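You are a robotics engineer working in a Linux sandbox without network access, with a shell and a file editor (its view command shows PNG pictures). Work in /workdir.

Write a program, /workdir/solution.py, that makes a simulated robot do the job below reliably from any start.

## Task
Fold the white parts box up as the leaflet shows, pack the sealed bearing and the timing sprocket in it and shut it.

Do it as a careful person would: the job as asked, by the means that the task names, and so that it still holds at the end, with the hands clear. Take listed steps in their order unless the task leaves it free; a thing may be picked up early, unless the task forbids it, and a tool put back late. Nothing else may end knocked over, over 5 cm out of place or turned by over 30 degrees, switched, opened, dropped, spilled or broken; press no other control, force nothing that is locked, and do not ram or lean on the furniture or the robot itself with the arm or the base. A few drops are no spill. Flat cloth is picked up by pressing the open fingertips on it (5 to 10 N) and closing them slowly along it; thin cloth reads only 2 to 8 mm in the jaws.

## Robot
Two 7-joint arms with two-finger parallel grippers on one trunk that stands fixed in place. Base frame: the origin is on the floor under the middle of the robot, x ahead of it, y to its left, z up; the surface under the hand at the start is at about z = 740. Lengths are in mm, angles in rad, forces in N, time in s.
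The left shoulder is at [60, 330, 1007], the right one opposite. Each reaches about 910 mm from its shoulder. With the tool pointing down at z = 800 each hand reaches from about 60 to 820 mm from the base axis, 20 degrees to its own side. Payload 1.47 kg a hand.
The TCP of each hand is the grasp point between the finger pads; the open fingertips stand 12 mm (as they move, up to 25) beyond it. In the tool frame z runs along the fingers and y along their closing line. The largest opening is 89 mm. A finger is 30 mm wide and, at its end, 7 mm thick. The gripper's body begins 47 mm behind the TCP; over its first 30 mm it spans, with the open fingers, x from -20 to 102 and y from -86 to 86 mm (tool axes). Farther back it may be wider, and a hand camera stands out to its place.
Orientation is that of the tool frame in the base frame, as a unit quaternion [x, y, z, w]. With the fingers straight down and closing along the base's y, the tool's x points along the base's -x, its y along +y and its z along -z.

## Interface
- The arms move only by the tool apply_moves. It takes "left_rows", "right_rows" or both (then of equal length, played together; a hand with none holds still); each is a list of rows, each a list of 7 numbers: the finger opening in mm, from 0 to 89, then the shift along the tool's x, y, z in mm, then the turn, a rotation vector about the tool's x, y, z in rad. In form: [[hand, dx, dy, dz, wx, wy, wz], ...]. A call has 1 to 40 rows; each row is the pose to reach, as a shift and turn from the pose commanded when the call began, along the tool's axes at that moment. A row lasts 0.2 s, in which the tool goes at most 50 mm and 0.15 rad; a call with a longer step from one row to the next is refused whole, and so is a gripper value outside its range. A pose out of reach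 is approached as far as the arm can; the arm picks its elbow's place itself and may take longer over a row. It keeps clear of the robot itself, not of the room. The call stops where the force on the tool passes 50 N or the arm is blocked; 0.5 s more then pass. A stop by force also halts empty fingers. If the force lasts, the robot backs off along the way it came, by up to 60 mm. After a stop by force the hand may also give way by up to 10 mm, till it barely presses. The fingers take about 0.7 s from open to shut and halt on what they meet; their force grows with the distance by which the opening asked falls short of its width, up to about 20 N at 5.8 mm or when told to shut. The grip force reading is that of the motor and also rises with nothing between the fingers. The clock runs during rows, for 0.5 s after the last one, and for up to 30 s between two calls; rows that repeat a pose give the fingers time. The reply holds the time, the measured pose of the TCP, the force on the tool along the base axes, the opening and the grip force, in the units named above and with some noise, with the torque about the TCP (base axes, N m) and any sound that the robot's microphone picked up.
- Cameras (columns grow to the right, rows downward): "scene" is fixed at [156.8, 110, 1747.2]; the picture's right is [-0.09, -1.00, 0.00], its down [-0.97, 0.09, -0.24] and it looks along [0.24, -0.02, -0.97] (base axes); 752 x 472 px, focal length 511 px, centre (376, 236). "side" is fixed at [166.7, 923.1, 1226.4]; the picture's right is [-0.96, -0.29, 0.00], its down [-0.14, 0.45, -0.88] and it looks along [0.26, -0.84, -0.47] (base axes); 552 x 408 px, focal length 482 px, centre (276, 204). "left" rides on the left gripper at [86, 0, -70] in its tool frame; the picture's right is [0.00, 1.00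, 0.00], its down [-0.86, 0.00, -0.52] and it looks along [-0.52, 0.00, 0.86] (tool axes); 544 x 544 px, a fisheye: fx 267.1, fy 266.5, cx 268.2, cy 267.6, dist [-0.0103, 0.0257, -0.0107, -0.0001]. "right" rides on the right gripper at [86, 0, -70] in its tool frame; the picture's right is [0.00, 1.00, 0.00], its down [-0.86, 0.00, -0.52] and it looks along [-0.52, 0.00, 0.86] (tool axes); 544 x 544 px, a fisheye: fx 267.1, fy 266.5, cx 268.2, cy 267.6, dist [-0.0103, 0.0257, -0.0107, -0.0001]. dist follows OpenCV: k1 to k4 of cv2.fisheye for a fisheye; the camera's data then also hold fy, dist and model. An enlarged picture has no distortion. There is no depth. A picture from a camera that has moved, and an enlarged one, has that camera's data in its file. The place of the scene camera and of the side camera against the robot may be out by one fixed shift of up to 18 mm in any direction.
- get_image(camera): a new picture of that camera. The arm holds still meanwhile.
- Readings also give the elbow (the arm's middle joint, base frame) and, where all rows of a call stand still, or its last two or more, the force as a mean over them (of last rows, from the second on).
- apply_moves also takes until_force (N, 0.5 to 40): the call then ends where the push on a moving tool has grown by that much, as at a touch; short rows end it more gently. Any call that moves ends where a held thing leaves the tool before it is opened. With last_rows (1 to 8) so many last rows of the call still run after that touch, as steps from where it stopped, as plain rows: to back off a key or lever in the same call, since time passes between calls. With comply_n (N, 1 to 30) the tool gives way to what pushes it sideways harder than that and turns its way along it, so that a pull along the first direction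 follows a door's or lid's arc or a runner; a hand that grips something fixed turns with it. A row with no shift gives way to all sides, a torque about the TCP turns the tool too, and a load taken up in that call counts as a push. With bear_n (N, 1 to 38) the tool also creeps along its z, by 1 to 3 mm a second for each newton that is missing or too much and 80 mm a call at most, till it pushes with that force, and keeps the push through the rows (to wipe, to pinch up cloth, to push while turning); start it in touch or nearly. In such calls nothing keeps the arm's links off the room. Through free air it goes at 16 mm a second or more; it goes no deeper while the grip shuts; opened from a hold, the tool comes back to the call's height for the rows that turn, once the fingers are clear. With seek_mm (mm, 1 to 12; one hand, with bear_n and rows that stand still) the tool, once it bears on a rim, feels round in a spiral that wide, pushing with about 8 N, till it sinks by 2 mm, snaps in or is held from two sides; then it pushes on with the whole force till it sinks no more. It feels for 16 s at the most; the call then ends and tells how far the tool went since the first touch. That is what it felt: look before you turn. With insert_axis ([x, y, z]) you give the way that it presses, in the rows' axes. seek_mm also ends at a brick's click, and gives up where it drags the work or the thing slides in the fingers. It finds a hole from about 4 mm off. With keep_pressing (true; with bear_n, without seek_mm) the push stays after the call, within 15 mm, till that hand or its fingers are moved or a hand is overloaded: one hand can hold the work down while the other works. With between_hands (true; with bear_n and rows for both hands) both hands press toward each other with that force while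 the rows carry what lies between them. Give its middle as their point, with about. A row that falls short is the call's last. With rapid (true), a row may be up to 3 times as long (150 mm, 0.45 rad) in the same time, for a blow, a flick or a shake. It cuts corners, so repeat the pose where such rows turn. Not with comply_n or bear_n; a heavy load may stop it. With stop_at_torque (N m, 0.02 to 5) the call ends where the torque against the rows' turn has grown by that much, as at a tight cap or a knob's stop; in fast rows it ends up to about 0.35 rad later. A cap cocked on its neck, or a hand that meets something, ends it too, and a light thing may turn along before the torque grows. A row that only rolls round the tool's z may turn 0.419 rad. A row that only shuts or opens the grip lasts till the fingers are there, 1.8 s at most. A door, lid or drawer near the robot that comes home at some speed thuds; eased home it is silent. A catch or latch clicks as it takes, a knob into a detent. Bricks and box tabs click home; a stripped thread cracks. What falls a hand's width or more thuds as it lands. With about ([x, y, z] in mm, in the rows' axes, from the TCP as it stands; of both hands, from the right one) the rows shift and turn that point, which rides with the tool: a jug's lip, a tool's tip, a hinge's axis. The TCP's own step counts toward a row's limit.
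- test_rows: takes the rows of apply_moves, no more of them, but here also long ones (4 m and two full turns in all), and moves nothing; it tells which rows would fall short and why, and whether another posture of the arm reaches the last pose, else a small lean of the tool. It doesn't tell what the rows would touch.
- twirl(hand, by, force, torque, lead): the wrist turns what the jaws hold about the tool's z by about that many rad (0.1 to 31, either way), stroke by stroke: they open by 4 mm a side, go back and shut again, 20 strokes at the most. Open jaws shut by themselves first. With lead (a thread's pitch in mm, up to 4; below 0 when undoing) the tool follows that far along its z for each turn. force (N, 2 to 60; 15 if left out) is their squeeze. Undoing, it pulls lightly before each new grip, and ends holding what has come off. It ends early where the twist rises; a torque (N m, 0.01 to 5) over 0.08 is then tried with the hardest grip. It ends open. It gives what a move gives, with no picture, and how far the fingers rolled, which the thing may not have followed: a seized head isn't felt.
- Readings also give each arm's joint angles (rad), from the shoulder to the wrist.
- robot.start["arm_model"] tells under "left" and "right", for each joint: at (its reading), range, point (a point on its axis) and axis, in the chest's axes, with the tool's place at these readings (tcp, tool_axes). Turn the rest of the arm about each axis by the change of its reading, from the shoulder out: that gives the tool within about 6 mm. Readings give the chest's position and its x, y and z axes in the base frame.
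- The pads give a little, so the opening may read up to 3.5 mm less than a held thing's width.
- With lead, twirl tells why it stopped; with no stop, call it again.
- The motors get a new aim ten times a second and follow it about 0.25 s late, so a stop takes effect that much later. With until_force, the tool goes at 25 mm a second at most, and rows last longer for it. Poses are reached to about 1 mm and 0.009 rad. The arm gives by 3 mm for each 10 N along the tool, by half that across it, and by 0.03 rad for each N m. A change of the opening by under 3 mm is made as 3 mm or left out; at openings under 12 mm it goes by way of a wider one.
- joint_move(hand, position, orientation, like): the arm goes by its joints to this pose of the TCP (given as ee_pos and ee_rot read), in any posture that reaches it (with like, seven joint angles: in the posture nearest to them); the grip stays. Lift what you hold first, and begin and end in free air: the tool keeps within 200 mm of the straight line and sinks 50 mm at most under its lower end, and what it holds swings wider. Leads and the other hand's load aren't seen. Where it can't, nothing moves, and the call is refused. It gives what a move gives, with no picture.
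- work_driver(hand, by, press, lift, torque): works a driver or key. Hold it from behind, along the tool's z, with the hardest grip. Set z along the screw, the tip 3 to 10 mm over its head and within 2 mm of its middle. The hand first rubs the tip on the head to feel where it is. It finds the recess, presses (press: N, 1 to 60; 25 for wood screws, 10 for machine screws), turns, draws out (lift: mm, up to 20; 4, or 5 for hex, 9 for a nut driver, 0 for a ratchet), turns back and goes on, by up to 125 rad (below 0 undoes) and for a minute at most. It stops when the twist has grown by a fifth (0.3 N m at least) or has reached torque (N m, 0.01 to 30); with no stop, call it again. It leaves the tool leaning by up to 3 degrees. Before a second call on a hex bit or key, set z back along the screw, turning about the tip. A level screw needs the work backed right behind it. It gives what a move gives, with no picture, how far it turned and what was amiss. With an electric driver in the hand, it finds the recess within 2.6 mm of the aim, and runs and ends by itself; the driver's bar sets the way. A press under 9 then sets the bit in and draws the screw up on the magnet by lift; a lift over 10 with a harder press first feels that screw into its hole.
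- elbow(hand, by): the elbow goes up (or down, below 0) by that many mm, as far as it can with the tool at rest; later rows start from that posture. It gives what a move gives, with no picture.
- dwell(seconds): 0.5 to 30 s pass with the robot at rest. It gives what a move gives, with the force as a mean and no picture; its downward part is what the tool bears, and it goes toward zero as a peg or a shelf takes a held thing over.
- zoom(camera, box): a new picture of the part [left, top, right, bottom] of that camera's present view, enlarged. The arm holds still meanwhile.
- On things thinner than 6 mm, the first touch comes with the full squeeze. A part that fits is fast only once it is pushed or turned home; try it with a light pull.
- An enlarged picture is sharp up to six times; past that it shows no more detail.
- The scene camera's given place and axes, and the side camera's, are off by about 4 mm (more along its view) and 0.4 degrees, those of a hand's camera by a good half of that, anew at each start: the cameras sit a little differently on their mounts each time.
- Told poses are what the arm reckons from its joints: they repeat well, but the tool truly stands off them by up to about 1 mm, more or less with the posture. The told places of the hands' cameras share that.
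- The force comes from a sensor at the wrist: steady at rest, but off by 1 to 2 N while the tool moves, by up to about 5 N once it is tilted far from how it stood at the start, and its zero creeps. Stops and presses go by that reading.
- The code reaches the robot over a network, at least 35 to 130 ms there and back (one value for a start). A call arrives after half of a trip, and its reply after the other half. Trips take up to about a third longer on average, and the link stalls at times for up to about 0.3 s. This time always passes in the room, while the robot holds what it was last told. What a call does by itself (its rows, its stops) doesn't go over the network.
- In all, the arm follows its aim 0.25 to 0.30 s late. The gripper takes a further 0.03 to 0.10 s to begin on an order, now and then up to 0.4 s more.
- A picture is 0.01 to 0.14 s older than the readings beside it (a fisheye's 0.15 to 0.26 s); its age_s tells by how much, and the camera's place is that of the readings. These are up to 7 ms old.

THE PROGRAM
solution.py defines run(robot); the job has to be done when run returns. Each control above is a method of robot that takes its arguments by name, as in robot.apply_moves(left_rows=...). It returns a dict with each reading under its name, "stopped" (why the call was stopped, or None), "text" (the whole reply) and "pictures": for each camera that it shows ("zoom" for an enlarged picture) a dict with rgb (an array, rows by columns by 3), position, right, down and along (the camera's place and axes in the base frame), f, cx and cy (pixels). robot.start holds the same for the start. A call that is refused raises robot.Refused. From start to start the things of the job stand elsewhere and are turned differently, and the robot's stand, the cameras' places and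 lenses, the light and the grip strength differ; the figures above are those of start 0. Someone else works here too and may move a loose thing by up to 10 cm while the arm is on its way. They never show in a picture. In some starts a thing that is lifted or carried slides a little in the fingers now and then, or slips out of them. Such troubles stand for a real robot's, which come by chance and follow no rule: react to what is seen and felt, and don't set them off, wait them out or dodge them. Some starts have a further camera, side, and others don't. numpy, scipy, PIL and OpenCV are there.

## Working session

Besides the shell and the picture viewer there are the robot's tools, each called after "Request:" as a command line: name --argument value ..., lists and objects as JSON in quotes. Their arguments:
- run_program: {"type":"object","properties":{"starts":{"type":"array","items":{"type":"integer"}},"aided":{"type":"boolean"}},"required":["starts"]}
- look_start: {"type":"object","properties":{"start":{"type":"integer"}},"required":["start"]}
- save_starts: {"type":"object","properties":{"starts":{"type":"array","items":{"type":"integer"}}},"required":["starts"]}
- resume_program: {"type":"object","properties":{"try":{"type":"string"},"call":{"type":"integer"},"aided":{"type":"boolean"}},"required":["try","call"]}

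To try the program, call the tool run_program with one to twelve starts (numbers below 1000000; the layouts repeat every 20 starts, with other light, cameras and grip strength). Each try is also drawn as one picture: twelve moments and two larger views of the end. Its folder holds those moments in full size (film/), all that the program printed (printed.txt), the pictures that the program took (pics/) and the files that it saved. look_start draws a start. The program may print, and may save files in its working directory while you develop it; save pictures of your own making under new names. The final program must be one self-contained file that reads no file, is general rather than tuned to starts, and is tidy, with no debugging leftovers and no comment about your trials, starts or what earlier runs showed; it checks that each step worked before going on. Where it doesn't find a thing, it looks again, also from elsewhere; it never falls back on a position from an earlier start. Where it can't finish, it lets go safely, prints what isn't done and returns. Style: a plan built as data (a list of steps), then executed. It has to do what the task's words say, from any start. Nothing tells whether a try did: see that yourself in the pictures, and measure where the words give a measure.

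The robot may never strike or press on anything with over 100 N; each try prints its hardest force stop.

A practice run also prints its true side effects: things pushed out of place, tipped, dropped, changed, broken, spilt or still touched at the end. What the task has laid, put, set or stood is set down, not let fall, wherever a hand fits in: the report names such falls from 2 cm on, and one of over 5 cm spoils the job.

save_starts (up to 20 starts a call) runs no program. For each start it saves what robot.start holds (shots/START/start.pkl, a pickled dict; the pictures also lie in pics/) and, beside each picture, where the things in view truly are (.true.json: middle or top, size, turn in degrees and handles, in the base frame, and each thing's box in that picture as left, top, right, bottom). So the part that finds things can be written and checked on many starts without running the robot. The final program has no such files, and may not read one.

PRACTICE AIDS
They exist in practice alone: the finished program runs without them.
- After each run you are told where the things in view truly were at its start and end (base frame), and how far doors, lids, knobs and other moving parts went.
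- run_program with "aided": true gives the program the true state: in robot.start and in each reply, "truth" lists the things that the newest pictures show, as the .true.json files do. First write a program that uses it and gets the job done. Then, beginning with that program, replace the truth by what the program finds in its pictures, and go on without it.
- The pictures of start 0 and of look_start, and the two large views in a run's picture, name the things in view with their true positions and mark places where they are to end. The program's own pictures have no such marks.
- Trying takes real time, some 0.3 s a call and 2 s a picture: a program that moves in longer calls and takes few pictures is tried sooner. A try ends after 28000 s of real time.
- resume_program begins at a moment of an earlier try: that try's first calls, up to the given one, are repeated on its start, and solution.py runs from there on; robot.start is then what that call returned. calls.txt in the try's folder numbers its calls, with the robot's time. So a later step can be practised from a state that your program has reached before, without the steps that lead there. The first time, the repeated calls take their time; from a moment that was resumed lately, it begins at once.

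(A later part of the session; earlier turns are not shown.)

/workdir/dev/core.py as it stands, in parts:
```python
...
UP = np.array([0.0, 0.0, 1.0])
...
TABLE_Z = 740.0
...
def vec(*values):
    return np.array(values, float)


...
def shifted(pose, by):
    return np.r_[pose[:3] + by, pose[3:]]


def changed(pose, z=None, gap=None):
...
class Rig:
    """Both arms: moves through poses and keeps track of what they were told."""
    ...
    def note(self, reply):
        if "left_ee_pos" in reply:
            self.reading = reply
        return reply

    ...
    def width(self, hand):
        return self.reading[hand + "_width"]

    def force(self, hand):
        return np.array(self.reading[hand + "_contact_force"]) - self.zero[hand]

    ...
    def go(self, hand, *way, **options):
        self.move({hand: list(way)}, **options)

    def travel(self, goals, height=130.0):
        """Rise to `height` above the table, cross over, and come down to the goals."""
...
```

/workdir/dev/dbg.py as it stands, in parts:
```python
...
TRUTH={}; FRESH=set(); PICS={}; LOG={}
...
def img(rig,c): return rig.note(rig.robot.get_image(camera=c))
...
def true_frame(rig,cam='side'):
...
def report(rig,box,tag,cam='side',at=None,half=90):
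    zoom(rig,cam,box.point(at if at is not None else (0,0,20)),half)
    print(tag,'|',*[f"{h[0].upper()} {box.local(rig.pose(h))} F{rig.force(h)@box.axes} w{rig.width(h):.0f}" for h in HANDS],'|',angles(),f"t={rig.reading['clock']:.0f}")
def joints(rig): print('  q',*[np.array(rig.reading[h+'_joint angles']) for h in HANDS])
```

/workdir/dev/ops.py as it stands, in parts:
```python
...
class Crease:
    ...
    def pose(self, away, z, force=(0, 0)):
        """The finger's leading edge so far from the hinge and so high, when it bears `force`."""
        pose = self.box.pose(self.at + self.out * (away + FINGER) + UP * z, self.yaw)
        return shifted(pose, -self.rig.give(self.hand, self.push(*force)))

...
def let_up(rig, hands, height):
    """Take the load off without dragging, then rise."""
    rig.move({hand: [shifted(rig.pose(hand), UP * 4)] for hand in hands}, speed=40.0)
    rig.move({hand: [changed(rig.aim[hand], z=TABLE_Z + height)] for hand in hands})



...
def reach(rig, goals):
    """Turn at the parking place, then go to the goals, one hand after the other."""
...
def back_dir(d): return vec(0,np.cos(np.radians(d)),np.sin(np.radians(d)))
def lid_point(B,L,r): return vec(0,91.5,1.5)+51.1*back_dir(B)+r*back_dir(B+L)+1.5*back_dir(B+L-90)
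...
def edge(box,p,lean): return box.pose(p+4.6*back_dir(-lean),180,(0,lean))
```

View /workdir/start0/pics/000_scene.png

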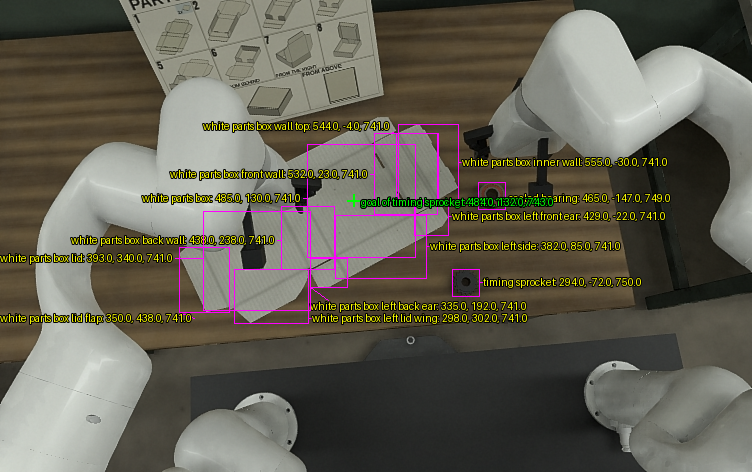

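View /workdir/v/leaf.png

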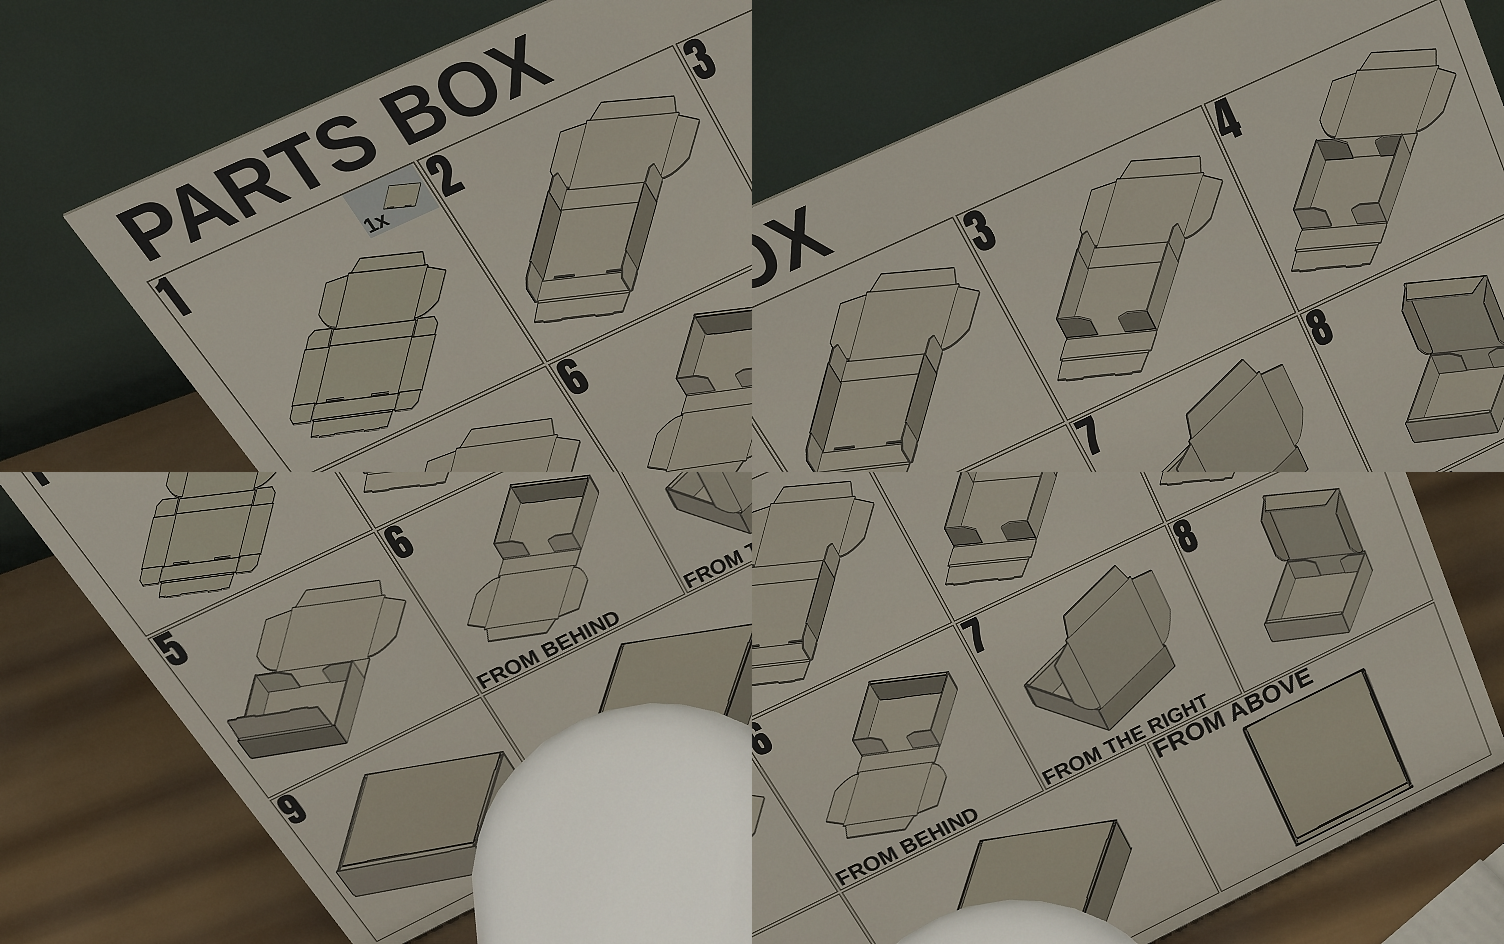

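View /workdir/runs/040_start7/film.png

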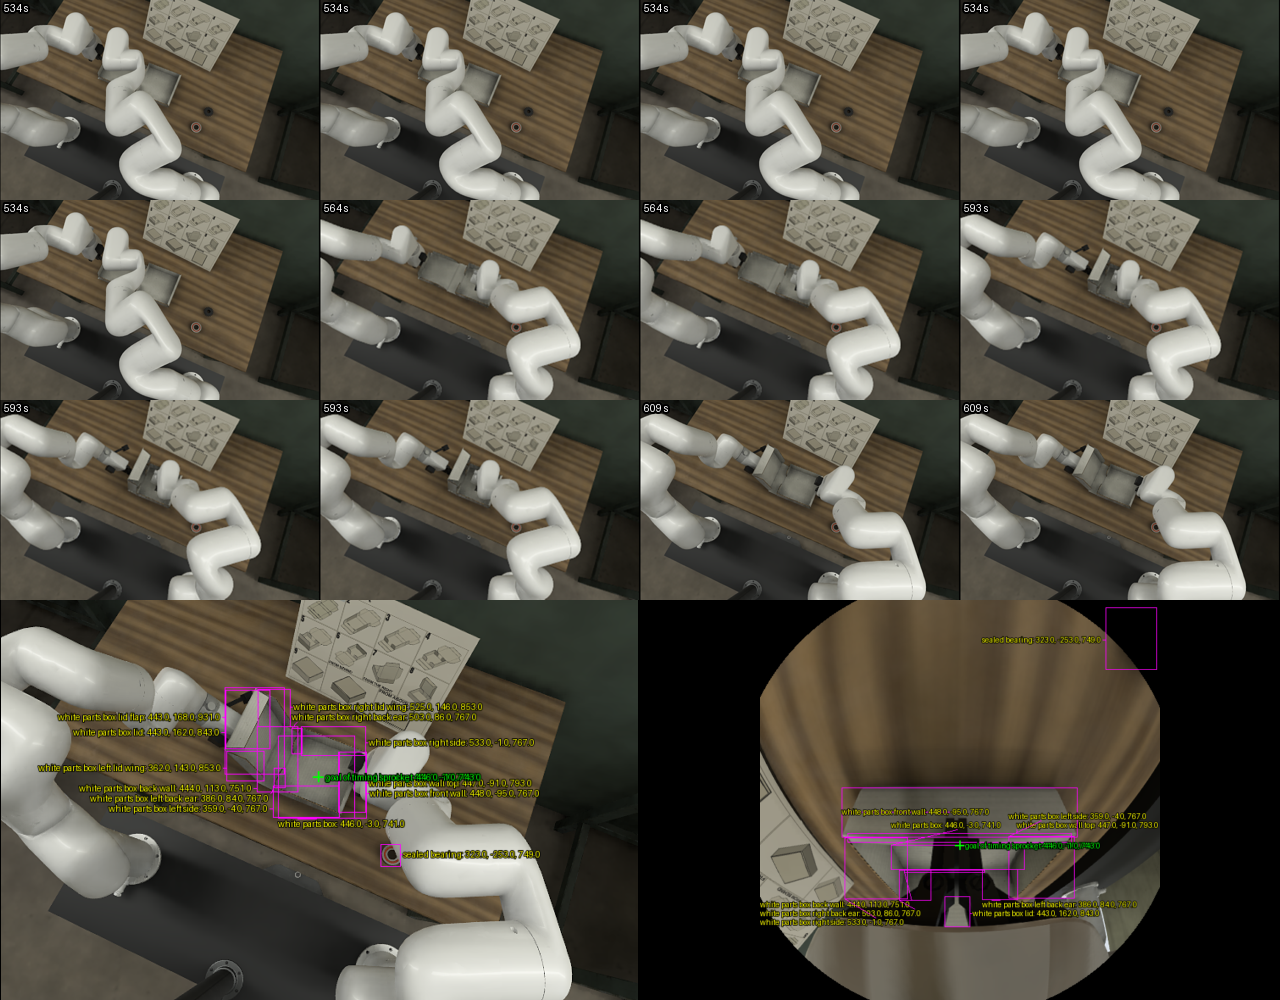

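```bash
cd /workdir; cat runs/040_start7/printed.txt; cat dev/mont.py dev/lib.py; cat dev/x1.py dev/x6.py dev/x7.py dev/x4.py
```

```text
  bite1 [174.1   0.7] [2.9 3.2] 0.6000000000000227
  bite2 [174.1   0.6] [3.8 3.9]
  lift [159.   76.5] [6.3 1.9]
lean | L [ -1.1 152.9 151.5] F[0.6 0.1 1.1] w0 R [-1.1 -3.8  2.7] F[-0.2 -4.6 26.1] w0 | Eb-=90 Eb+=89 B=6 L=80 W-=91 W+=92 P=93 box[447.0, 1.0, 741.0],1.0,t0 t=587
  q [ 0.3 -0.1 -0.3  2.5  1.   1.1 -0.7] [0.5 0.4 0.2 2.2 0.1 0.4 0.5]
low | L [ -1.6 150.2  10.9] F[ 0.8 -0.1  1.1] w0 R [-1.1 -3.7  2.7] F[-0.2 -4.5 26. ] w0 | Eb-=90 Eb+=89 B=3 L=70 W-=91 W+=92 P=93 box[447.0, 1.0, 741.0],1.0,t0 t=590
  q [ 0.3  0.4 -0.3  2.4  1.4  1.  -1.1] [0.5 0.4 0.2 2.2 0.1 0.4 0.5]
20 | L [ -1.4 144.2  27.8] F[ 1.3  1.5 -0.1] w0 R [-1.1 -3.7  2.7] F[-0.2 -4.6 26.1] w0 | Eb-=90 Eb+=89 B=13 L=69 W-=91 W+=92 P=93 box[447.0, 1.0, 741.0],1.0,t0 t=592
40 | L [ -1.9 132.7  43.8] F[1.3 2.5 0. ] w0 R [-1.1 -3.7  2.7] F[-0.2 -4.5 26.1] w0 | Eb-=90 Eb+=89 B=26 L=72 W-=91 W+=92 P=93 box[447.0, 1.0, 741.0],1.0,t0 t=594
60 | L [ -2.  117.   54.9] F[-0.6  4.2  1.9] w0 R [-1.1 -3.7  2.7] F[-0.2 -4.8 26.1] w0 | Eb-=90 Eb+=90 B=43 L=73 W-=91 W+=92 P=93 box[447.0, 1.0, 741.0],1.0,t0 t=595
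back | L [ -1.9 143.7  28.4] F[ 0.8 -0.4  0.9] w0 R [-1.  -3.7  2.7] F[ 0.  -4.3 26. ] w0 | Eb-=90 Eb+=90 B=22 L=52 W-=91 W+=92 P=93 box[447.0, 1.0, 741.0],1.0,t0 t=602
  MSG stops so far: 1, the hardest at 50 N
  MSG stopped in row 4 (right hand): the force on the tool passed its limit at 50 N (the readings are from after the stop); the commanded pose is now the measured one
  FAIL left [443.9 151.2 768.4 181.   -0.8  49.8   0. ] [ 0.6 -0.3  0.7] [ 0.3  0.3 -0.3  2.4  1.3  1.  -1. ]
  FAIL right [ 450.6 -101.2  792.  -268.9    0.5  -15.3    0. ] [-0.7 -0.8  2.1] [0.4 0.1 0.1 2.4 0.5 0.5 1.6]
Traceback (most recent call last):
  File "solution.py", line 444, in run
    rig.travel({'right':box.pose((0,-109,41),-270,(0,-15))},height=100); rep('stop')
    ~~~~~~~~~~^^^^^^^^^^^^^^^^^^^^^^^^^^^^^^^^^^^^^^^^^^^^^^^^^^^^^^^^^
  File "solution.py", line 190, in travel
    self.move({hand: [goal] for hand, goal in goals.items()}, speed=150.0, rest=2)
    ~~~~~~~~~^^^^^^^^^^^^^^^^^^^^^^^^^^^^^^^^^^^^^^^^^^^^^^^^^^^^^^^^^^^^^^^^^^^^^
  File "solution.py", line 166, in move
    self.check(reply, parts)
    ~~~~~~~~~~^^^^^^^^^^^^^^
  File "solution.py", line 254, in check
    try: _check(s,r,hands)
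         ~~~~~~^^^^^^^^^^^
  File "solution.py", line 177, in check
    raise Failed(f"a move was cut short ({reply['stopped'] or 'out of reach'})")
<run_path>.Failed: a move was cut short (stopped in row 4 (right hand): the force on the tool passed its limit at 50 N (the readings are from after the stop); the commanded pose is now the measured one)
import sys,glob
from PIL import Image, ImageDraw
def mont(fs,cols=2,w=None,out='/workdir/v/m.png'):
    ims=[Image.open(f).convert('RGB') for f in fs]
    if w: ims=[i.resize((w,int(i.height*w/i.width)),Image.LANCZOS) for i in ims]
    W=max(i.width for i in ims); H=max(i.height for i in ims)
    im=Image.new('RGB',(W*cols,H*((len(ims)+cols-1)//cols)))
    for k,i in enumerate(ims):
        ImageDraw.Draw(i).text((3,3),fs[k].split('/')[-1][:-4],fill=(255,255,0))
        im.paste(i,((k%cols)*W,(k//cols)*H))
    im.save(out)
if __name__=='__main__':
    # mont.py run(-1 = last) pattern cols width [slice]
    runs=sorted(glob.glob('/workdir/runs/*'),key=lambda r:int(r.split('/')[-1].split('_')[0]))
    k=int(sys.argv[1]); r=runs[k] if k<0 else [x for x in runs if int(x.split('/')[-1].split('_')[0])==k][0]
    fs=sorted(sum([glob.glob(r+'/pics/*'+p+'*.png') for p in sys.argv[2].split(',')],[]))
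    if len(sys.argv)>5: fs=eval('fs['+sys.argv[5]+']')
    print(r,[f.split('/')[-1] for f in fs])
    mont(fs,int(sys.argv[3]),int(sys.argv[4]) or None)
import numpy as np, time, pickle
from scipy.spatial.transform import Rotation as Rot
np.set_printoptions(precision=1, suppress=True, linewidth=200)
A=np.array
def Rz(d): return Rot.from_euler('z',d,degrees=True).as_matrix()
def Ry(d): return Rot.from_euler('y',d,degrees=True).as_matrix()
def Rx(d): return Rot.from_euler('x',d,degrees=True).as_matrix()
DOWN=np.diag([-1.,1,-1])
class Bot:
    def __init__(s,robot):
        s.r=robot; s.last=robot.start; s.cmd={}; s.truth={}; s.pics={}; s.fresh=set()
        for h in ('left','right'):
            p,R=s.pose(h); s.cmd[h]=[p,R,min(89.,float(s.last[h+'_width']))]
            if s.cmd[h][2]<3: s.cmd[h][2]=0.
        s.note(robot.start)
        s.log={}
        if robot.start['clock']>0 and 'RESUME' in globals():
            k=min(RESUME,key=lambda c:abs(c-robot.start['clock']) if c<=robot.start['clock']+.01 else 1e9)
            s.cmd={h:[A(v[0]),A(v[1]),v[2]] for h,v in RESUME[k].items()}; print('resumed',k,robot.start['clock'])
    def save(s):
        s.log[s.last['clock']]={h:[v[0].tolist(),v[1].tolist(),float(v[2])] for h,v in s.cmd.items()}
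        open('state.txt','w').write(repr(s.log))
        with open('data.txt','a') as f: f.write(repr([(h,s.last[h+'_joint angles'],s.cmd[h][0].tolist(),s.cmd[h][1].tolist(),s.last[h+'_ee_pos'],s.last[h+'_ee_rot'],s.last[h+'_contact_force'],s.last[h+'_torque']) for h in s.cmd])+'\n')
    def note(s,r):
        if 'left_ee_pos' in r: s.last=r
        for l in r.get('text','').split('\n'):
            if l and not l.startswith(('clock','left_','right_','chest','left joints','right joints','taken')) and 'as was asked' not in l and 'f, cx and cy' not in l: print('  MSG',l[:260])
        s.pics.update(r.get('pictures') or {})
        tr=r.get('truth')
        if tr:
            if isinstance(tr,dict): tr=tr['things']
            s.fresh=set()
            for t in tr:
                n=t['name'].replace('white parts box','').strip() or 'box'
                s.truth[n]=t; s.fresh.add(n)
        return r
    def pose(s,h):
        return A(s.last[h+'_ee_pos'],float),Rot.from_quat(s.last[h+'_ee_rot']).as_matrix()
    def force(s,h): return A(s.last[h+'_contact_force'])
    def dense(s,h,way,step,ang):
        out=[]; p,R,w=s.cmd[h]
        for q in way:
            p2=p if q[0] is None else A(q[0],float); R2=R if q[1] is None else q[1]; w2=w if len(q)<3 or q[2] is None else q[2]
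            rv=Rot.from_matrix(R.T@R2).as_rotvec()
            n=max(1,int(np.ceil(max(np.linalg.norm(p2-p)/step,np.linalg.norm(rv)/ang))))
            for i in range(1,n+1): out.append((p+(p2-p)*i/n,R@Rot.from_rotvec(rv*i/n).as_matrix(),w+(w2-w)*i/n))
            p,R,w=p2,R2,w2
        return out
    def rows(s,h,ps):
        p0,R0,_=s.cmd[h]
        return [[float(w),*map(float,R0.T@(p-p0)),*map(float,Rot.from_matrix(R0.T@R).as_rotvec())] for p,R,w in ps]
    def go(s,left=None,right=None,step=40,ang=.13,**kw):
        P={h:s.dense(h,w,step,ang) for h,w in (('left',left),('right',right)) if w}
        n=max(len(v) for v in P.values())
        for v in P.values(): v+= [v[-1]]*(n-len(v))
        for i in range(0,n,40):
            r=s.note(s.r.apply_moves(**{h+'_rows':s.rows(h,v[i:i+40]) for h,v in P.items()},**kw))
            for h,v in P.items():
                s.cmd[h]=list(v[i:i+40][-1])
                if r['stopped'] or 'bear_n' in kw:
                    s.cmd[h][:2]=s.pose(h)
                e=np.linalg.norm(s.pose(h)[0]-s.cmd[h][0])
                if e>2.5 and np.linalg.norm(s.force(h))<2.5:
                    print('  OFF',h,s.pose(h)[0]-s.cmd[h][0],np.round(r[h+'_joint angles'],2).tolist()); s.cmd[h][:2]=s.pose(h)
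            s.save()
            if r['stopped']: break
        return r
    def mv(s,h,*way,**kw): return s.go(**{h:list(way)},**kw)
    def jm(s,h,p,R,like=None):
        kw={} if like is None else dict(like=[float(x) for x in like])
        r=s.note(s.r.joint_move(hand=h,position=[float(x) for x in p],orientation=[float(x) for x in Rot.from_matrix(R).as_quat()],**kw))
        s.cmd[h][:2]=A(p,float),R; s.save()
        return r
    def img(s,c): return s.note(s.r.get_image(camera=c))
    def zoom_at(s,c,p,half,pic=None):
        if c not in s.pics or c in ('left','right'): s.img(c)
        pic=s.pics[c]
        u=project(pic,A([p],float))[0]
        return s.note(s.r.zoom(camera=c,box=[int(u[0]-half),int(u[1]-half*.7),int(u[0]+half),int(u[1]+half*.7)]))
    def angles(s):
        return ' '.join(f"{''.join(x[0] for x in n.split()).upper()}{'' if n in s.fresh else '?'}={t['now']:.0f}" for n,t in sorted(s.truth.items()) if 'now' in t)
    def frame(s):
        b=s.truth['box']; return A([b['centre'][0],b['centre'][1],740.]),Rz(b['yaw'])
def project(pic,P):
    d=P-A(pic['position']); x=d@A(pic['right']); y=d@A(pic['down']); z=d@A(pic['along'])
    if pic.get('model')=='fisheye':
        r=np.hypot(x,y); t=np.arctan2(r,z); k=pic['dist']
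        td=t*(1+k[0]*t**2+k[1]*t**4+k[2]*t**6+k[3]*t**8)/np.maximum(r,1e-9)
        return np.stack([pic['f']*x*td+pic['cx'],pic['fy']*y*td+pic['cy']],-1)
    return np.stack([pic['f']*x/z+pic['cx'],pic.get('fy',pic['f'])*y/z+pic['cy']],-1)
def yawR(psi): return Rz(psi)@DOWN
def turn(b,h,psi,p=None,w=None):
    """waypoints turning hand h to the unwrapped yaw psi (left 0..330, right -330..0)"""
    p0,R0,_=b.cmd[h]; j=b.last[h+'_joint angles']
    cur=np.degrees(np.arctan2(-R0[1,0],-R0[0,0]))
    sh=A([60,330 if h=='left' else -330]); az=np.degrees(np.arctan2(p0[1]-sh[1],p0[0]-sh[0]))
    est=(180+np.degrees(j[6])+az) if h=='left' else (-180-np.degrees(j[6])+az)
    cur+=360*round((est-cur)/360)
    n=max(1,int(abs(psi-cur)/60)+1); p=p0 if p is None else A(p,float)
    return [(p0+(p-p0)*i/n,yawR(cur+(psi-cur)*i/n),w) for i in range(1,n+1)]
def ext(w): return 12+np.sqrt(55**2-(35.465-(88.9-w)/2)**2)-42.04
def home(rig):
    rig.move({h:[vec(420,y,1040,0,0,0,0)] for h,y in (('left',200),('right',-200))}) if False else None
    for h,y in (('left',200),('right',-200)): rig.straighten(h,vec(420,y,1020,0,0,0,0))
def drag(rig,box,goal):
    sp={'right':((0,-30,3),-90-180,(0,-15)),'left':((0,200,3),270,(0,15))}
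    sp={'right':((0,-30,3),-90,(0,-15)),'left':((0,220,3),90,(0,15))}
    sp={'right':((0,-30,3),-30,(0,-10)),'left':((0,220,3),30,(0,10))}
    spots={h:box.pose(*a) for h,a in sp.items()}
    rig.travel({h:hover(p) for h,p in spots.items()})
    press_down(rig,spots,8)
    a=dict(rig.aim); way={h:[] for h in HANDS}
    n=int(max(np.linalg.norm(goal.pose(*sp[h])[:3]-spots[h][:3]) for h in HANDS)/8)+1
    for t in np.linspace(0,1,n+1)[1:]:
        f=Frame(*(box.origin+(goal.origin-box.origin)*t)[:2],box.yaw+(goal.yaw-box.yaw)*t)
        for h in HANDS: way[h].append(a[h]+f.pose(*sp[h])-spots[h])
    rig.move(way,speed=50,rest=2)
    report(rig,goal,'dragged')
    rig.move({h:[shifted(rig.aim[h],UP*20)] for h in HANDS},speed=50)
def side(rig,box,s):
    c=Crease(rig,box,'right',0,(86.5*s,0),(s,0))
    rig.travel({'right':c.pose(57,8)},height=75)
    for i in range(2):
        edge,floor,ok=c.prise(52); report(rig,box,'prised')
        rig.go('right',c.pose(edge+4,c.where()[1]),c.pose(edge+4,floor+3),speed=50)
        if ok: break
    report(rig,box,'rest')
    c.at=c.at+[edge*s-52*s,-25,0]
    way=c.fold_over(52,floor,138); report(rig,box,'over')
    rig.go('right',*way[:11:-2],speed=80); rig.go('right',changed(rig.aim['right'],z=820),speed=80); report(rig,box,'rest')
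def run(robot):
    rig=Rig(robot); home(rig); joints(rig)
    box=true_frame(rig); drag(rig,box,Frame(455,0,0)); joints(rig)
    box=true_frame(rig); print(box.origin,box.yaw)
    spot=box.pose((0,35,3),270,(0,28))
    rig.travel({'left':hover(spot),'right':box.pose((-160,0,100),0)},height=80)
    press_down(rig,{'left':spot},HOLD_FORCE); joints(rig)
    side(rig,box,-1); joints(rig)
    rig.go('right',box.pose((-60,-90,85),0),box.pose((160,-90,85),0),box.pose((160,0,85),0))
    side(rig,box,1); joints(rig)
    rig.go('left',changed(rig.pose('left'),z=830),speed=60)
    report(rig,box,'end')
def grip(rig,h,gap,rest=5):
    rig.go(h,changed(rig.aim[h],gap=gap),rest=rest)
def ear(rig,box,s,e,top=172):
    H,W=('left','right') if e<0 else ('right','left')
    hp=box.pose((86.5*s,-e*42,28),-e*270,(0,-e*20),gap=56)
    def arc(d):
        a=np.radians(d); u=vec(-s*np.sin(a),e*np.cos(a),0); n=vec(s*np.cos(a),e*np.sin(a),0)
        return box.pose(vec(86.5*s,88.3*e,22)+38*u+n*(1.5+np.abs(n)@[15,10,0]),0)
    rig.travel({H:hp,W:changed(arc(-12),z=TABLE_Z+85)},height=85)
    grip(rig,H,0)
    rig.go(W,arc(-12),speed=100)
    way=[arc(d) for d in np.linspace(-6,top,30)]
    rig.go(W,*way,speed=60,rest=2)
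    rig.go(W,*way[:13:-2],speed=100)
    rig.go(W,changed(rig.aim[W],z=TABLE_Z+85))
    grip(rig,H,56); rig.go(H,changed(rig.aim[H],z=TABLE_Z+85)); report(rig,box,'rest')
def run(robot):
    rig=Rig(robot)
    for s,e in ((-1,-1),(1,-1),(1,1),(-1,1)):
        box=true_frame(rig); ear(rig,box,s,e,120 if e<0 else 172)
    box=true_frame(rig)
    spot=box.pose((0,28,3),270,(0,17))
    c=Crease(rig,box,'right',-270,(0,-91.5),(0,-1))
    rig.travel({'left':hover(spot),'right':c.pose(113,8)},height=85)
    press_down(rig,{'left':spot},HOLD_FORCE)
    rep=lambda t:report(rig,box,t,at=(0,-90,40),half=70)
    edge,floor,ok=c.prise(107.8,force=6,upto=42,sag=3); rep('prised')
    rig.go('right',c.pose(60,72),c.pose(40,80),c.pose(15,88),speed=40,rest=2); rep('up')
    for a,z in ((0,92),(-15,90),(-30,84),(-40,72),(-48,64),(-68,58),(-70,50),(-68,42)):
        rig.go('right',c.pose(a,z),speed=40,rest=2); rep((a,z))
        if rig.force('right')[2]>20: break
def run(robot):
    rig=Rig(robot)
    box=true_frame(rig)
    c=Crease(rig,box,'right',-270,(0,-91.5),(0,-1))
    rep=lambda t:report(rig,box,t,at=(0,-90,40),half=70)
    rig.go('right',c.pose(-43,57),c.pose(-72,56),speed=30,rest=2); rep('fwd')
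    for h in (105,120,135):
        p=hook_point(90,h*.6,h*.4,40)
        rig.go('right',box.pose(p+[0,15,-3],-270),speed=30,rest=2); rep(h)
        if rig.force('right')[2]>25: break
    rig.go('right',c.pose(-72,50),c.pose(-60,70),c.pose(-30,100),c.pose(0,110),speed=50,rest=2); rep('released')
def run(robot):
    rig=Rig(robot)
    box=true_frame(rig)
    c=Crease(rig,box,'right',-270,(0,-91.5),(0,-1))
    rep=lambda t:report(rig,box,t,at=(0,-90,40),half=70)
    rig.go('right',*[c.pose(a,z) for a,z in ((0,92),(-15,90),(-30,84),(-40,72),(-42,65))],speed=40,rest=2); rep('rolled')
    let_up(rig,['left'],85); rep('free')
    box=true_frame(rig); c.box=box
    rig.travel({'left':box.pose((0,88.3,58),270,gap=89)},height=85)
    for z in (34,28,23):
        rig.go('left',box.pose((0,88.3,z),270,gap=89),speed=25,rest=2); rep(z)
    for a,z in ((-43,55),(-43,45),(-41,36)):
        rig.go('right',c.pose(a,z),speed=30,rest=2); rep((a,z))
        if rig.force('right')[2]>15: break
```

```bash
cd /workdir/dev; cat > x14.py <<'EOF'
ONLY='B L W- W+ P Eb- Eb+ S- S+'.split()
def back_point(B,r): return vec(0,91.5,1.5)+r*back_dir(B)+1.5*back_dir(B-90)
def run(robot):
    rig=Rig(robot)
    rep=lambda t:report(rig,box,t,cam='scene',at=(0,30,50),half=80)
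    box=true_frame(rig,'scene')
    rig.go('left',shifted(rig.aim['left'],vec(0,12,0)))
    let_up(rig,['right'],80)
    box=true_frame(rig,'scene')
    stop=box.pose((0,-97,40),-180,(0,-35))
    rig.travel({'right':shifted(stop,vec(0,-12,0))},height=80)
    rig.go('right',stop,speed=40,rest=2); rep('stop'); joints(rig)
    rig.go('left',edge(box,back_point(22,51)+vec(0,6,-6),50),speed=40,rest=2); rep('low')
    for b in (30,45,60,75,88):
        rig.go('left',edge(box,back_point(b,44),50),speed=30,rest=2); rep(b)
    def p2(b,l,r,lean): return edge(box,lid_point(b,l,r),lean)
    rig.go('left',edge(box,back_point(88,55),45),speed=30)
    for a in ((88,58,15,40),(88,68,60,30),(88,74,100,20),(88,80,130,15),(88,85,145,10),(88,90,150,10)):
        rig.go('left',p2(*a),speed=40,rest=2); rep(a)
        if rig.force('left')[2]>12: break
EOF
./mk -r 40 376 core.py dbg.py ops.py x14.py
```

```text
/workdir/runs/040_start7 call 376 601.8 state 601.8
```

Request:
resume_program --try "040_start7" --call 376 --aided true

```text
start 7: the program crashed; ended at 625 s after 27 calls; force stops 1, the hardest at 55 N; side effects: parts carton front is still touched; parts carton back is still touched; parts carton roll is still touched; picture: runs/041_start7/film.png
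truly, at the start (base frame, mm): white parts box middle [490.0, 57.0, 741.0], turned 1.0 degrees; sealed bearing middle [323.0, -253.0, 749.0], turned -153.0 degrees; white parts box inside top [489.0, 59.0, 743.0], turned 1.0 degrees; timing sprocket middle [423.0, -283.0, 750.0], turned 103.0 degrees; white parts box back wall middle [487.0, 174.0, 741.0], turned to -0.0 degrees (shut 90.0, open 0.0); white parts box left side middle [377.0, 54.0, 741.0], turned to 0.0 degrees (shut 90.0, open 0.0); white parts box left back ear middle [375.0, 171.0, 741.0], turned to 0.0 degrees (shut 90.0, open 0.0); white parts box right side middle [602.0, 60.0, 741.0], turned to 0.0 degrees (shut 90.0, open 0.0); white parts box right back ear middle [598.0, 176.0, 741.0], turned to 0.0 degrees (shut 90.0, open 0.0); white parts box front wall middle [493.0, -60.0, 741.0], turned to -0.0 degrees (shut 90.0, open 0.0); white parts box lid middle [484.0, 286.0, 741.0], turned to 0.0 degrees (shut 90.0, open 0.0); white parts box left front ear middle [381.0, -64.0, 741.0], turned to -0.0 degrees (shut 90.0, open 0.0); white parts box left lid wing middle [382.0, 287.0, 741.0], turned to 0.0 degrees (shut 90.0, open 0.0); white parts box wall top middle [493.0, -89.0, 741.0], turned to -0.0 degrees (shut 90.0, open 0.0); white parts box right front ear middle [605.0, -58.0, 741.0], turned to -0.0 degrees (shut 90.0, open 0.0); white parts box right lid wing middle [585.0, 292.0, 741.0], turned to 0.0 degrees (shut 90.0, open 0.0)
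truly, at the end (base frame, mm): white parts box middle [455.0, -22.0, 759.0], turned 0.0 degrees; sealed bearing middle [323.0, -253.0, 749.0], turned -153.0 degrees; white parts box inside top [455.0, -20.0, 761.0], turned 0.0 degrees; timing sprocket middle [423.0, -283.0, 750.0], turned 103.0 degrees; white parts box wall top middle [455.0, -118.0, 792.0], turned to 87.1 degrees (shut 90.0, open 0.0); white parts box back wall middle [454.0, 63.0, 802.0], turned to 91.1 degrees (shut 90.0, open 0.0); white parts box front wall middle [455.0, -116.0, 767.0], turned to 90.5 degrees (shut 90.0, open 0.0); white parts box inner wall middle [455.0, -109.0, 769.0], turned to 92.1 degrees (shut 90.0, open 0.0); white parts box right front ear middle [513.0, -113.0, 768.0], turned to 90.8 degrees (shut 90.0, open 0.0); white parts box left back ear middle [395.0, 51.0, 800.0], turned to 108.2 degrees (shut 90.0, open 0.0); white parts box right back ear middle [514.0, 51.0, 800.0], turned to 108.2 degrees (shut 90.0, open 0.0); white parts box lid flap middle [455.0, -105.0, 886.0], turned to 93.3 degrees (shut 90.0, open 0.0); white parts box lid middle [455.0, -20.0, 867.0], turned to 50.6 degrees (shut 90.0, open 0.0); white parts box left lid wing middle [372.0, -32.0, 850.0], turned to 87.7 degrees (shut 90.0, open 0.0); white parts box right lid wing middle [537.0, -32.0, 850.0], turned to 88.1 degrees (shut 90.0, open 0.0); white parts box left side middle [368.0, -27.0, 785.0], turned to 89.1 degrees (shut 90.0, open 0.0)
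truly, parts that move: white parts box back wall turns from 90 (shut) to 0 (open) degrees: -0 at the start, -0.1 to 92 on the way, 91.1 at the end; white parts box left side turns from 90 (shut) to 0 (open) degrees: 0 at the start, 0 to 89.1 on the way, 89.1 at the end; white parts box left back ear turns from 90 (shut) to 0 (open) degrees: 0 at the start, 0 to 140.8 on the way, 108.2 at the end; white parts box right side turns from 90 (shut) to 0 (open) degrees: 0 at the start, 0 to 89.1 on the way, 89.1 at the end; white parts box right back ear turns from 90 (shut) to 0 (open) degrees: 0 at the start, 0 to 140.6 on the way, 108.2 at the end; white parts box front wall turns from 90 (shut) to 0 (open) degrees: -0 at the start, -0 to 90.6 on the way, 90.5 at the end; white parts box lid turns from 90 (shut) to 0 (open) degrees: 0 at the start, 0 to 89.3 on the way, 50.6 at the end; white parts box left front ear turns from 90 (shut) to 0 (open) degrees: -0 at the start, -0 to -0 on the way, -0 at the end
-4.   0.7] w0 | S-=89 S+=89 Eb-=90 Eb+=90 B=47 L=49 W-=91 W+=92 P=93 box[447.0, -1.0, 741.0],1.0,t0 t=614
60 | L [ -1.1 119.5  34.5] F[0.3 2.2 0.5] w0 R [  0.7 -98.5  39.8] F[-0.9 -2.8  0.6] w0 | S-=89 S+=89 Eb-=90 Eb+=90 B=60 L=49 W-=91 W+=92 P=93 box[447.0, 0.0, 742.0],1.0,t0 t=616
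75 | L [ -1.2 108.7  39. ] F[0.1 2.6 0.5] w0 R [  0.6 -98.4  39.8] F[-0.9 -2.8  0.6] w0 | S-=89 S+=89 Eb-=90 Eb+=90 B=73 L=49 W-=91 W+=92 P=93 box[447.0, 0.0, 742.0],1.0,t0 t=617
88 | L [-1.3 98.3 41.1] F[0.5 1.8 0.4] w0 R [  0.1 -97.5  39.9] F[-0.8 -2.3  0.2] w0 | S-=89 S+=89 Eb-=90 Eb+=90 B=88 L=49 W-=91 W+=92 P=93 box[446.0, 1.0, 742.0],1.0,t0 t=619
(88, 58, 15, 40) | L [ 0.2 90.4 58.5] F[0.4 9.4 1.2] w0 R [   1.3 -102.1   40.3] F[-0.5 -9.4  0.8] w0 | S-=89 S+=89 Eb-=91 Eb+=91 B=90 L=49 W-=91 W+=92 P=93 box[448.0, 0.0, 750.0],1.0,t5 t=621
(88, 68, 60, 30) | L [ 5.5 67.1 76.4] F[-1.2 41.5  8.6] w0 R [   6.1 -120.    40.5] F[ -1.  -37.5   3.1] w0 | S-=89 S+=89 Eb-=141 Eb+=141 B=92 L=51 W-=91 W+=91 P=93 box[453.0, -16.0, 759.0],1.0,t11 t=624
  MSG stops so far: 1, the hardest at 55 N
  MSG stopped in row 3 (left hand): the force on the tool passed its limit at 55 N (the readings are from after the stop); the commanded pose is now the measured one
  FAIL left [453.5  64.7 818.1 182.2  -1.   25.2   0. ] [-0.5  3.4  1.7] [ 0.6  0.1 -0.1  2.4  0.8  0.6 -0.1]
  FAIL right [ 455.5 -126.4  780.3 -181.3   -1.1  -33.2    0. ] [-0.1 -5.5 -1.1] [ 0.   0.2  0.2  2.4  1.   0.6 -0.6]
Traceback (most recent call last):
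  File "solution.py", line 442, in run
    rig.go('left',p2(*a),speed=40,rest=2); rep(a)
    ~~~~~~^^^^^^^^^^^^^^^^^^^^^^^^^^^^^^^
  File "solution.py", line 180, in go
    self.move({hand: list(way)}, **options)
    ~~~~~~~~~^^^^^^^^^^^^^^^^^^^^^^^^^^^^^^
  File "solution.py", line 166, in move
    self.check(reply, parts)
    ~~~~~~~~~~^^^^^^^^^^^^^^
  File "solution.py", line 254, in check
    try: _check(s,r,hands)
         ~~~~~~^^^^^^^^^^^
  File "solution.py", line 177, in check
    raise Failed(f"a move was cut short ({reply['stopped'] or 'out of reach'})")
<run_path>.Failed: a move was cut short (stopped in row 3 (left hand): the force on the tool passed its limit at 55 N (the readings are from after the stop); the commanded pose is now the measured one)
```

```bash
cd /workdir; head -5 runs/041_start7/printed.txt; cat runs/041_start7/calls.txt | tail -28; python3 dev/mont.py 41 zoom 3 500
```

```text
stop | L [ -0.9 162.4  28.7] F[ 0.6 -0.   1.2] w0 R [  0.4 -96.5  40.2] F[-0.3 -0.1  0.1] w0 | S-=89 S+=89 Eb-=90 Eb+=90 B=21 L=48 W-=91 W+=92 P=93 box[446.0, 3.0, 741.0],1.0,t0 t=609
  q [ 0.3  0.3 -0.3  2.4  1.3  1.  -1.1] [ 0.1  0.2  0.3  2.4  1.1  0.6 -0.6]
low | L [ -1.6 148.5   8.8] F[0.5 0.1 1. ] w0 R [  0.4 -96.7  40.1] F[-0.4 -0.5  0.1] w0 | S-=89 S+=89 Eb-=90 Eb+=90 B=22 L=52 W-=91 W+=92 P=93 box[447.0, 3.0, 742.0],1.0,t0 t=611
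30 | L [ -0.3 136.3  18.3] F[0.2 5.7 3.1] w0 R [  0.9 -99.7  40.1] F[-1.  -4.7  1. ] w0 | S-=89 S+=89 Eb-=90 Eb+=90 B=34 L=49 W-=91 W+=92 P=93 box[447.0, -1.0, 742.0],1.0,t0 t=613
45 | L [ -0.5 128.7  27.4] F[0.6 3.6 1.3] w0 R [  0.8 -99.4  39.9] F[-0.8 -4.   0.7] w0 | S-=89 S+=89 Eb-=90 Eb+=90 B=47 L=49 W-=91 W+=92 P=93 box[447.0, -1.0, 741.0],1.0,t0 t=614
376 601.8 s zoom
377 601.9 s get_image
378 602.7 s apply_moves
379 603.9 s apply_moves
380 604.9 s apply_moves
381 604.9 s get_image
382 606.5 s apply_moves
383 607.9 s apply_moves
384 609.3 s apply_moves
385 609.3 s zoom
386 611.1 s apply_moves
387 611.2 s zoom
388 612.8 s apply_moves
389 612.8 s zoom
390 614.2 s apply_moves
391 614.3 s zoom
392 615.7 s apply_moves
393 615.8 s zoom
394 617.1 s apply_moves
395 617.2 s zoom
396 618.6 s apply_moves
397 618.6 s zoom
398 619.9 s apply_moves
399 621.4 s apply_moves
400 621.5 s zoom
401 623.9 s apply_moves
402 623.9 s zoom
403 625.1 s apply_moves
/workdir/runs/041_start7 ['436_zoom.png', '445_zoom.png', '447_zoom.png', '449_zoom.png', '451_zoom.png', '453_zoom.png', '455_zoom.png', '457_zoom.png', '460_zoom.png', '462_zoom.png']
```

View /workdir/v/m.png

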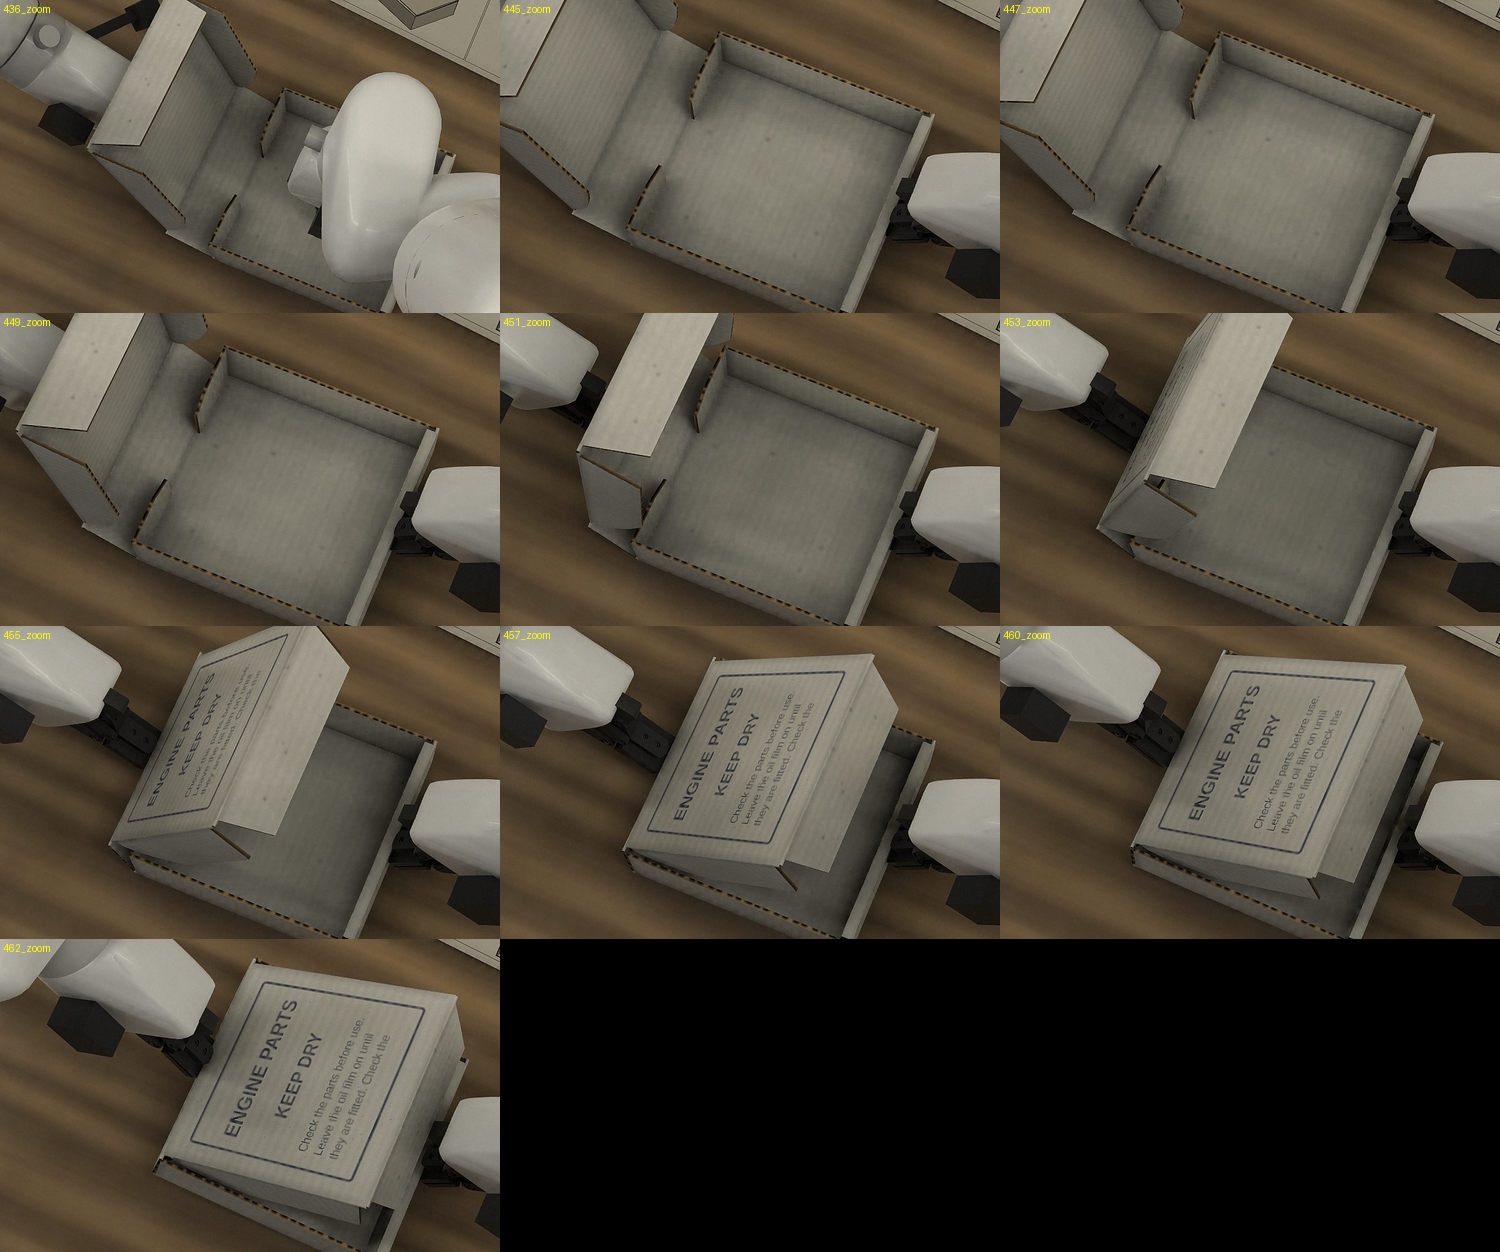

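```bash
cd /workdir/dev; cat > x15.py <<'EOF'
ONLY='B L W- W+ P Eb- Eb+ S- S+'.split()
def back_point(B,r): return vec(0,91.5,1.5)+r*back_dir(B)+1.5*back_dir(B-90)
def run(robot):
    rig=Rig(robot)
    rep=lambda t:report(rig,box,t,cam='scene',at=(0,30,50),half=80)
    box=true_frame(rig,'scene')
    rig.note(robot.dwell(seconds=8))
    rig.go('left',*[edge(box,back_point(b,44),50) for b in (75,60,45,35)],speed=50,rest=2); rep('rest')
    rig.go('right',shifted(rig.aim['right'],vec(0,-12,0)))
    for name,x in (('sealed bearing',-35),('timing sprocket',35)):
        img(rig,'scene')
        c=TRUTH[name]['centre']
        g=vec(c[0],c[1],TABLE_Z+2,0,0,0,76)
        reach(rig,{'right':g})
        rig.go('right',changed(g,gap=40),rest=3); print('w',rig.width('right'),rig.force('right'))
        box=true_frame(rig,'scene')
        p=box.pose((x,-15,5),0,gap=40)
        rig.travel({'right':shifted(p,UP*8)},height=90); print(rig.zero['right'])
        rig.go('right',p,speed=20,rest=2); rep('down')
        rig.go('right',changed(p,gap=62),rest=3); rig.go('right',changed(rig.aim['right'],z=840)); rep('up')
    box=true_frame(rig,'scene')
    stop=box.pose((0,-97,40),-180,(0,-35))
    reach(rig,{'right':shifted(stop,vec(0,-12,0))})
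    rig.go('right',stop,speed=40,rest=2); rep('stop'); joints(rig)
    def p2(b,l,r,lean): return edge(box,lid_point(b,l,r),lean)
    rig.go('left',p2(40,45,25,50),speed=40)
    for a in ((60,54,25,50),(75,58,25,50),(87,60,25,45),(87,68,60,30),(87,74,100,20),(87,80,130,15),(88,85,145,10),(89,90,150,10)):
        rig.go('left',p2(*a),speed=40,rest=2); rep(a)
        if np.linalg.norm(rig.force('left'))>9: break
EOF
./mk -r 41 397 core.py dbg.py ops.py x15.py
```

```text
/workdir/runs/041_start7 call 397 618.6 state 618.6
```

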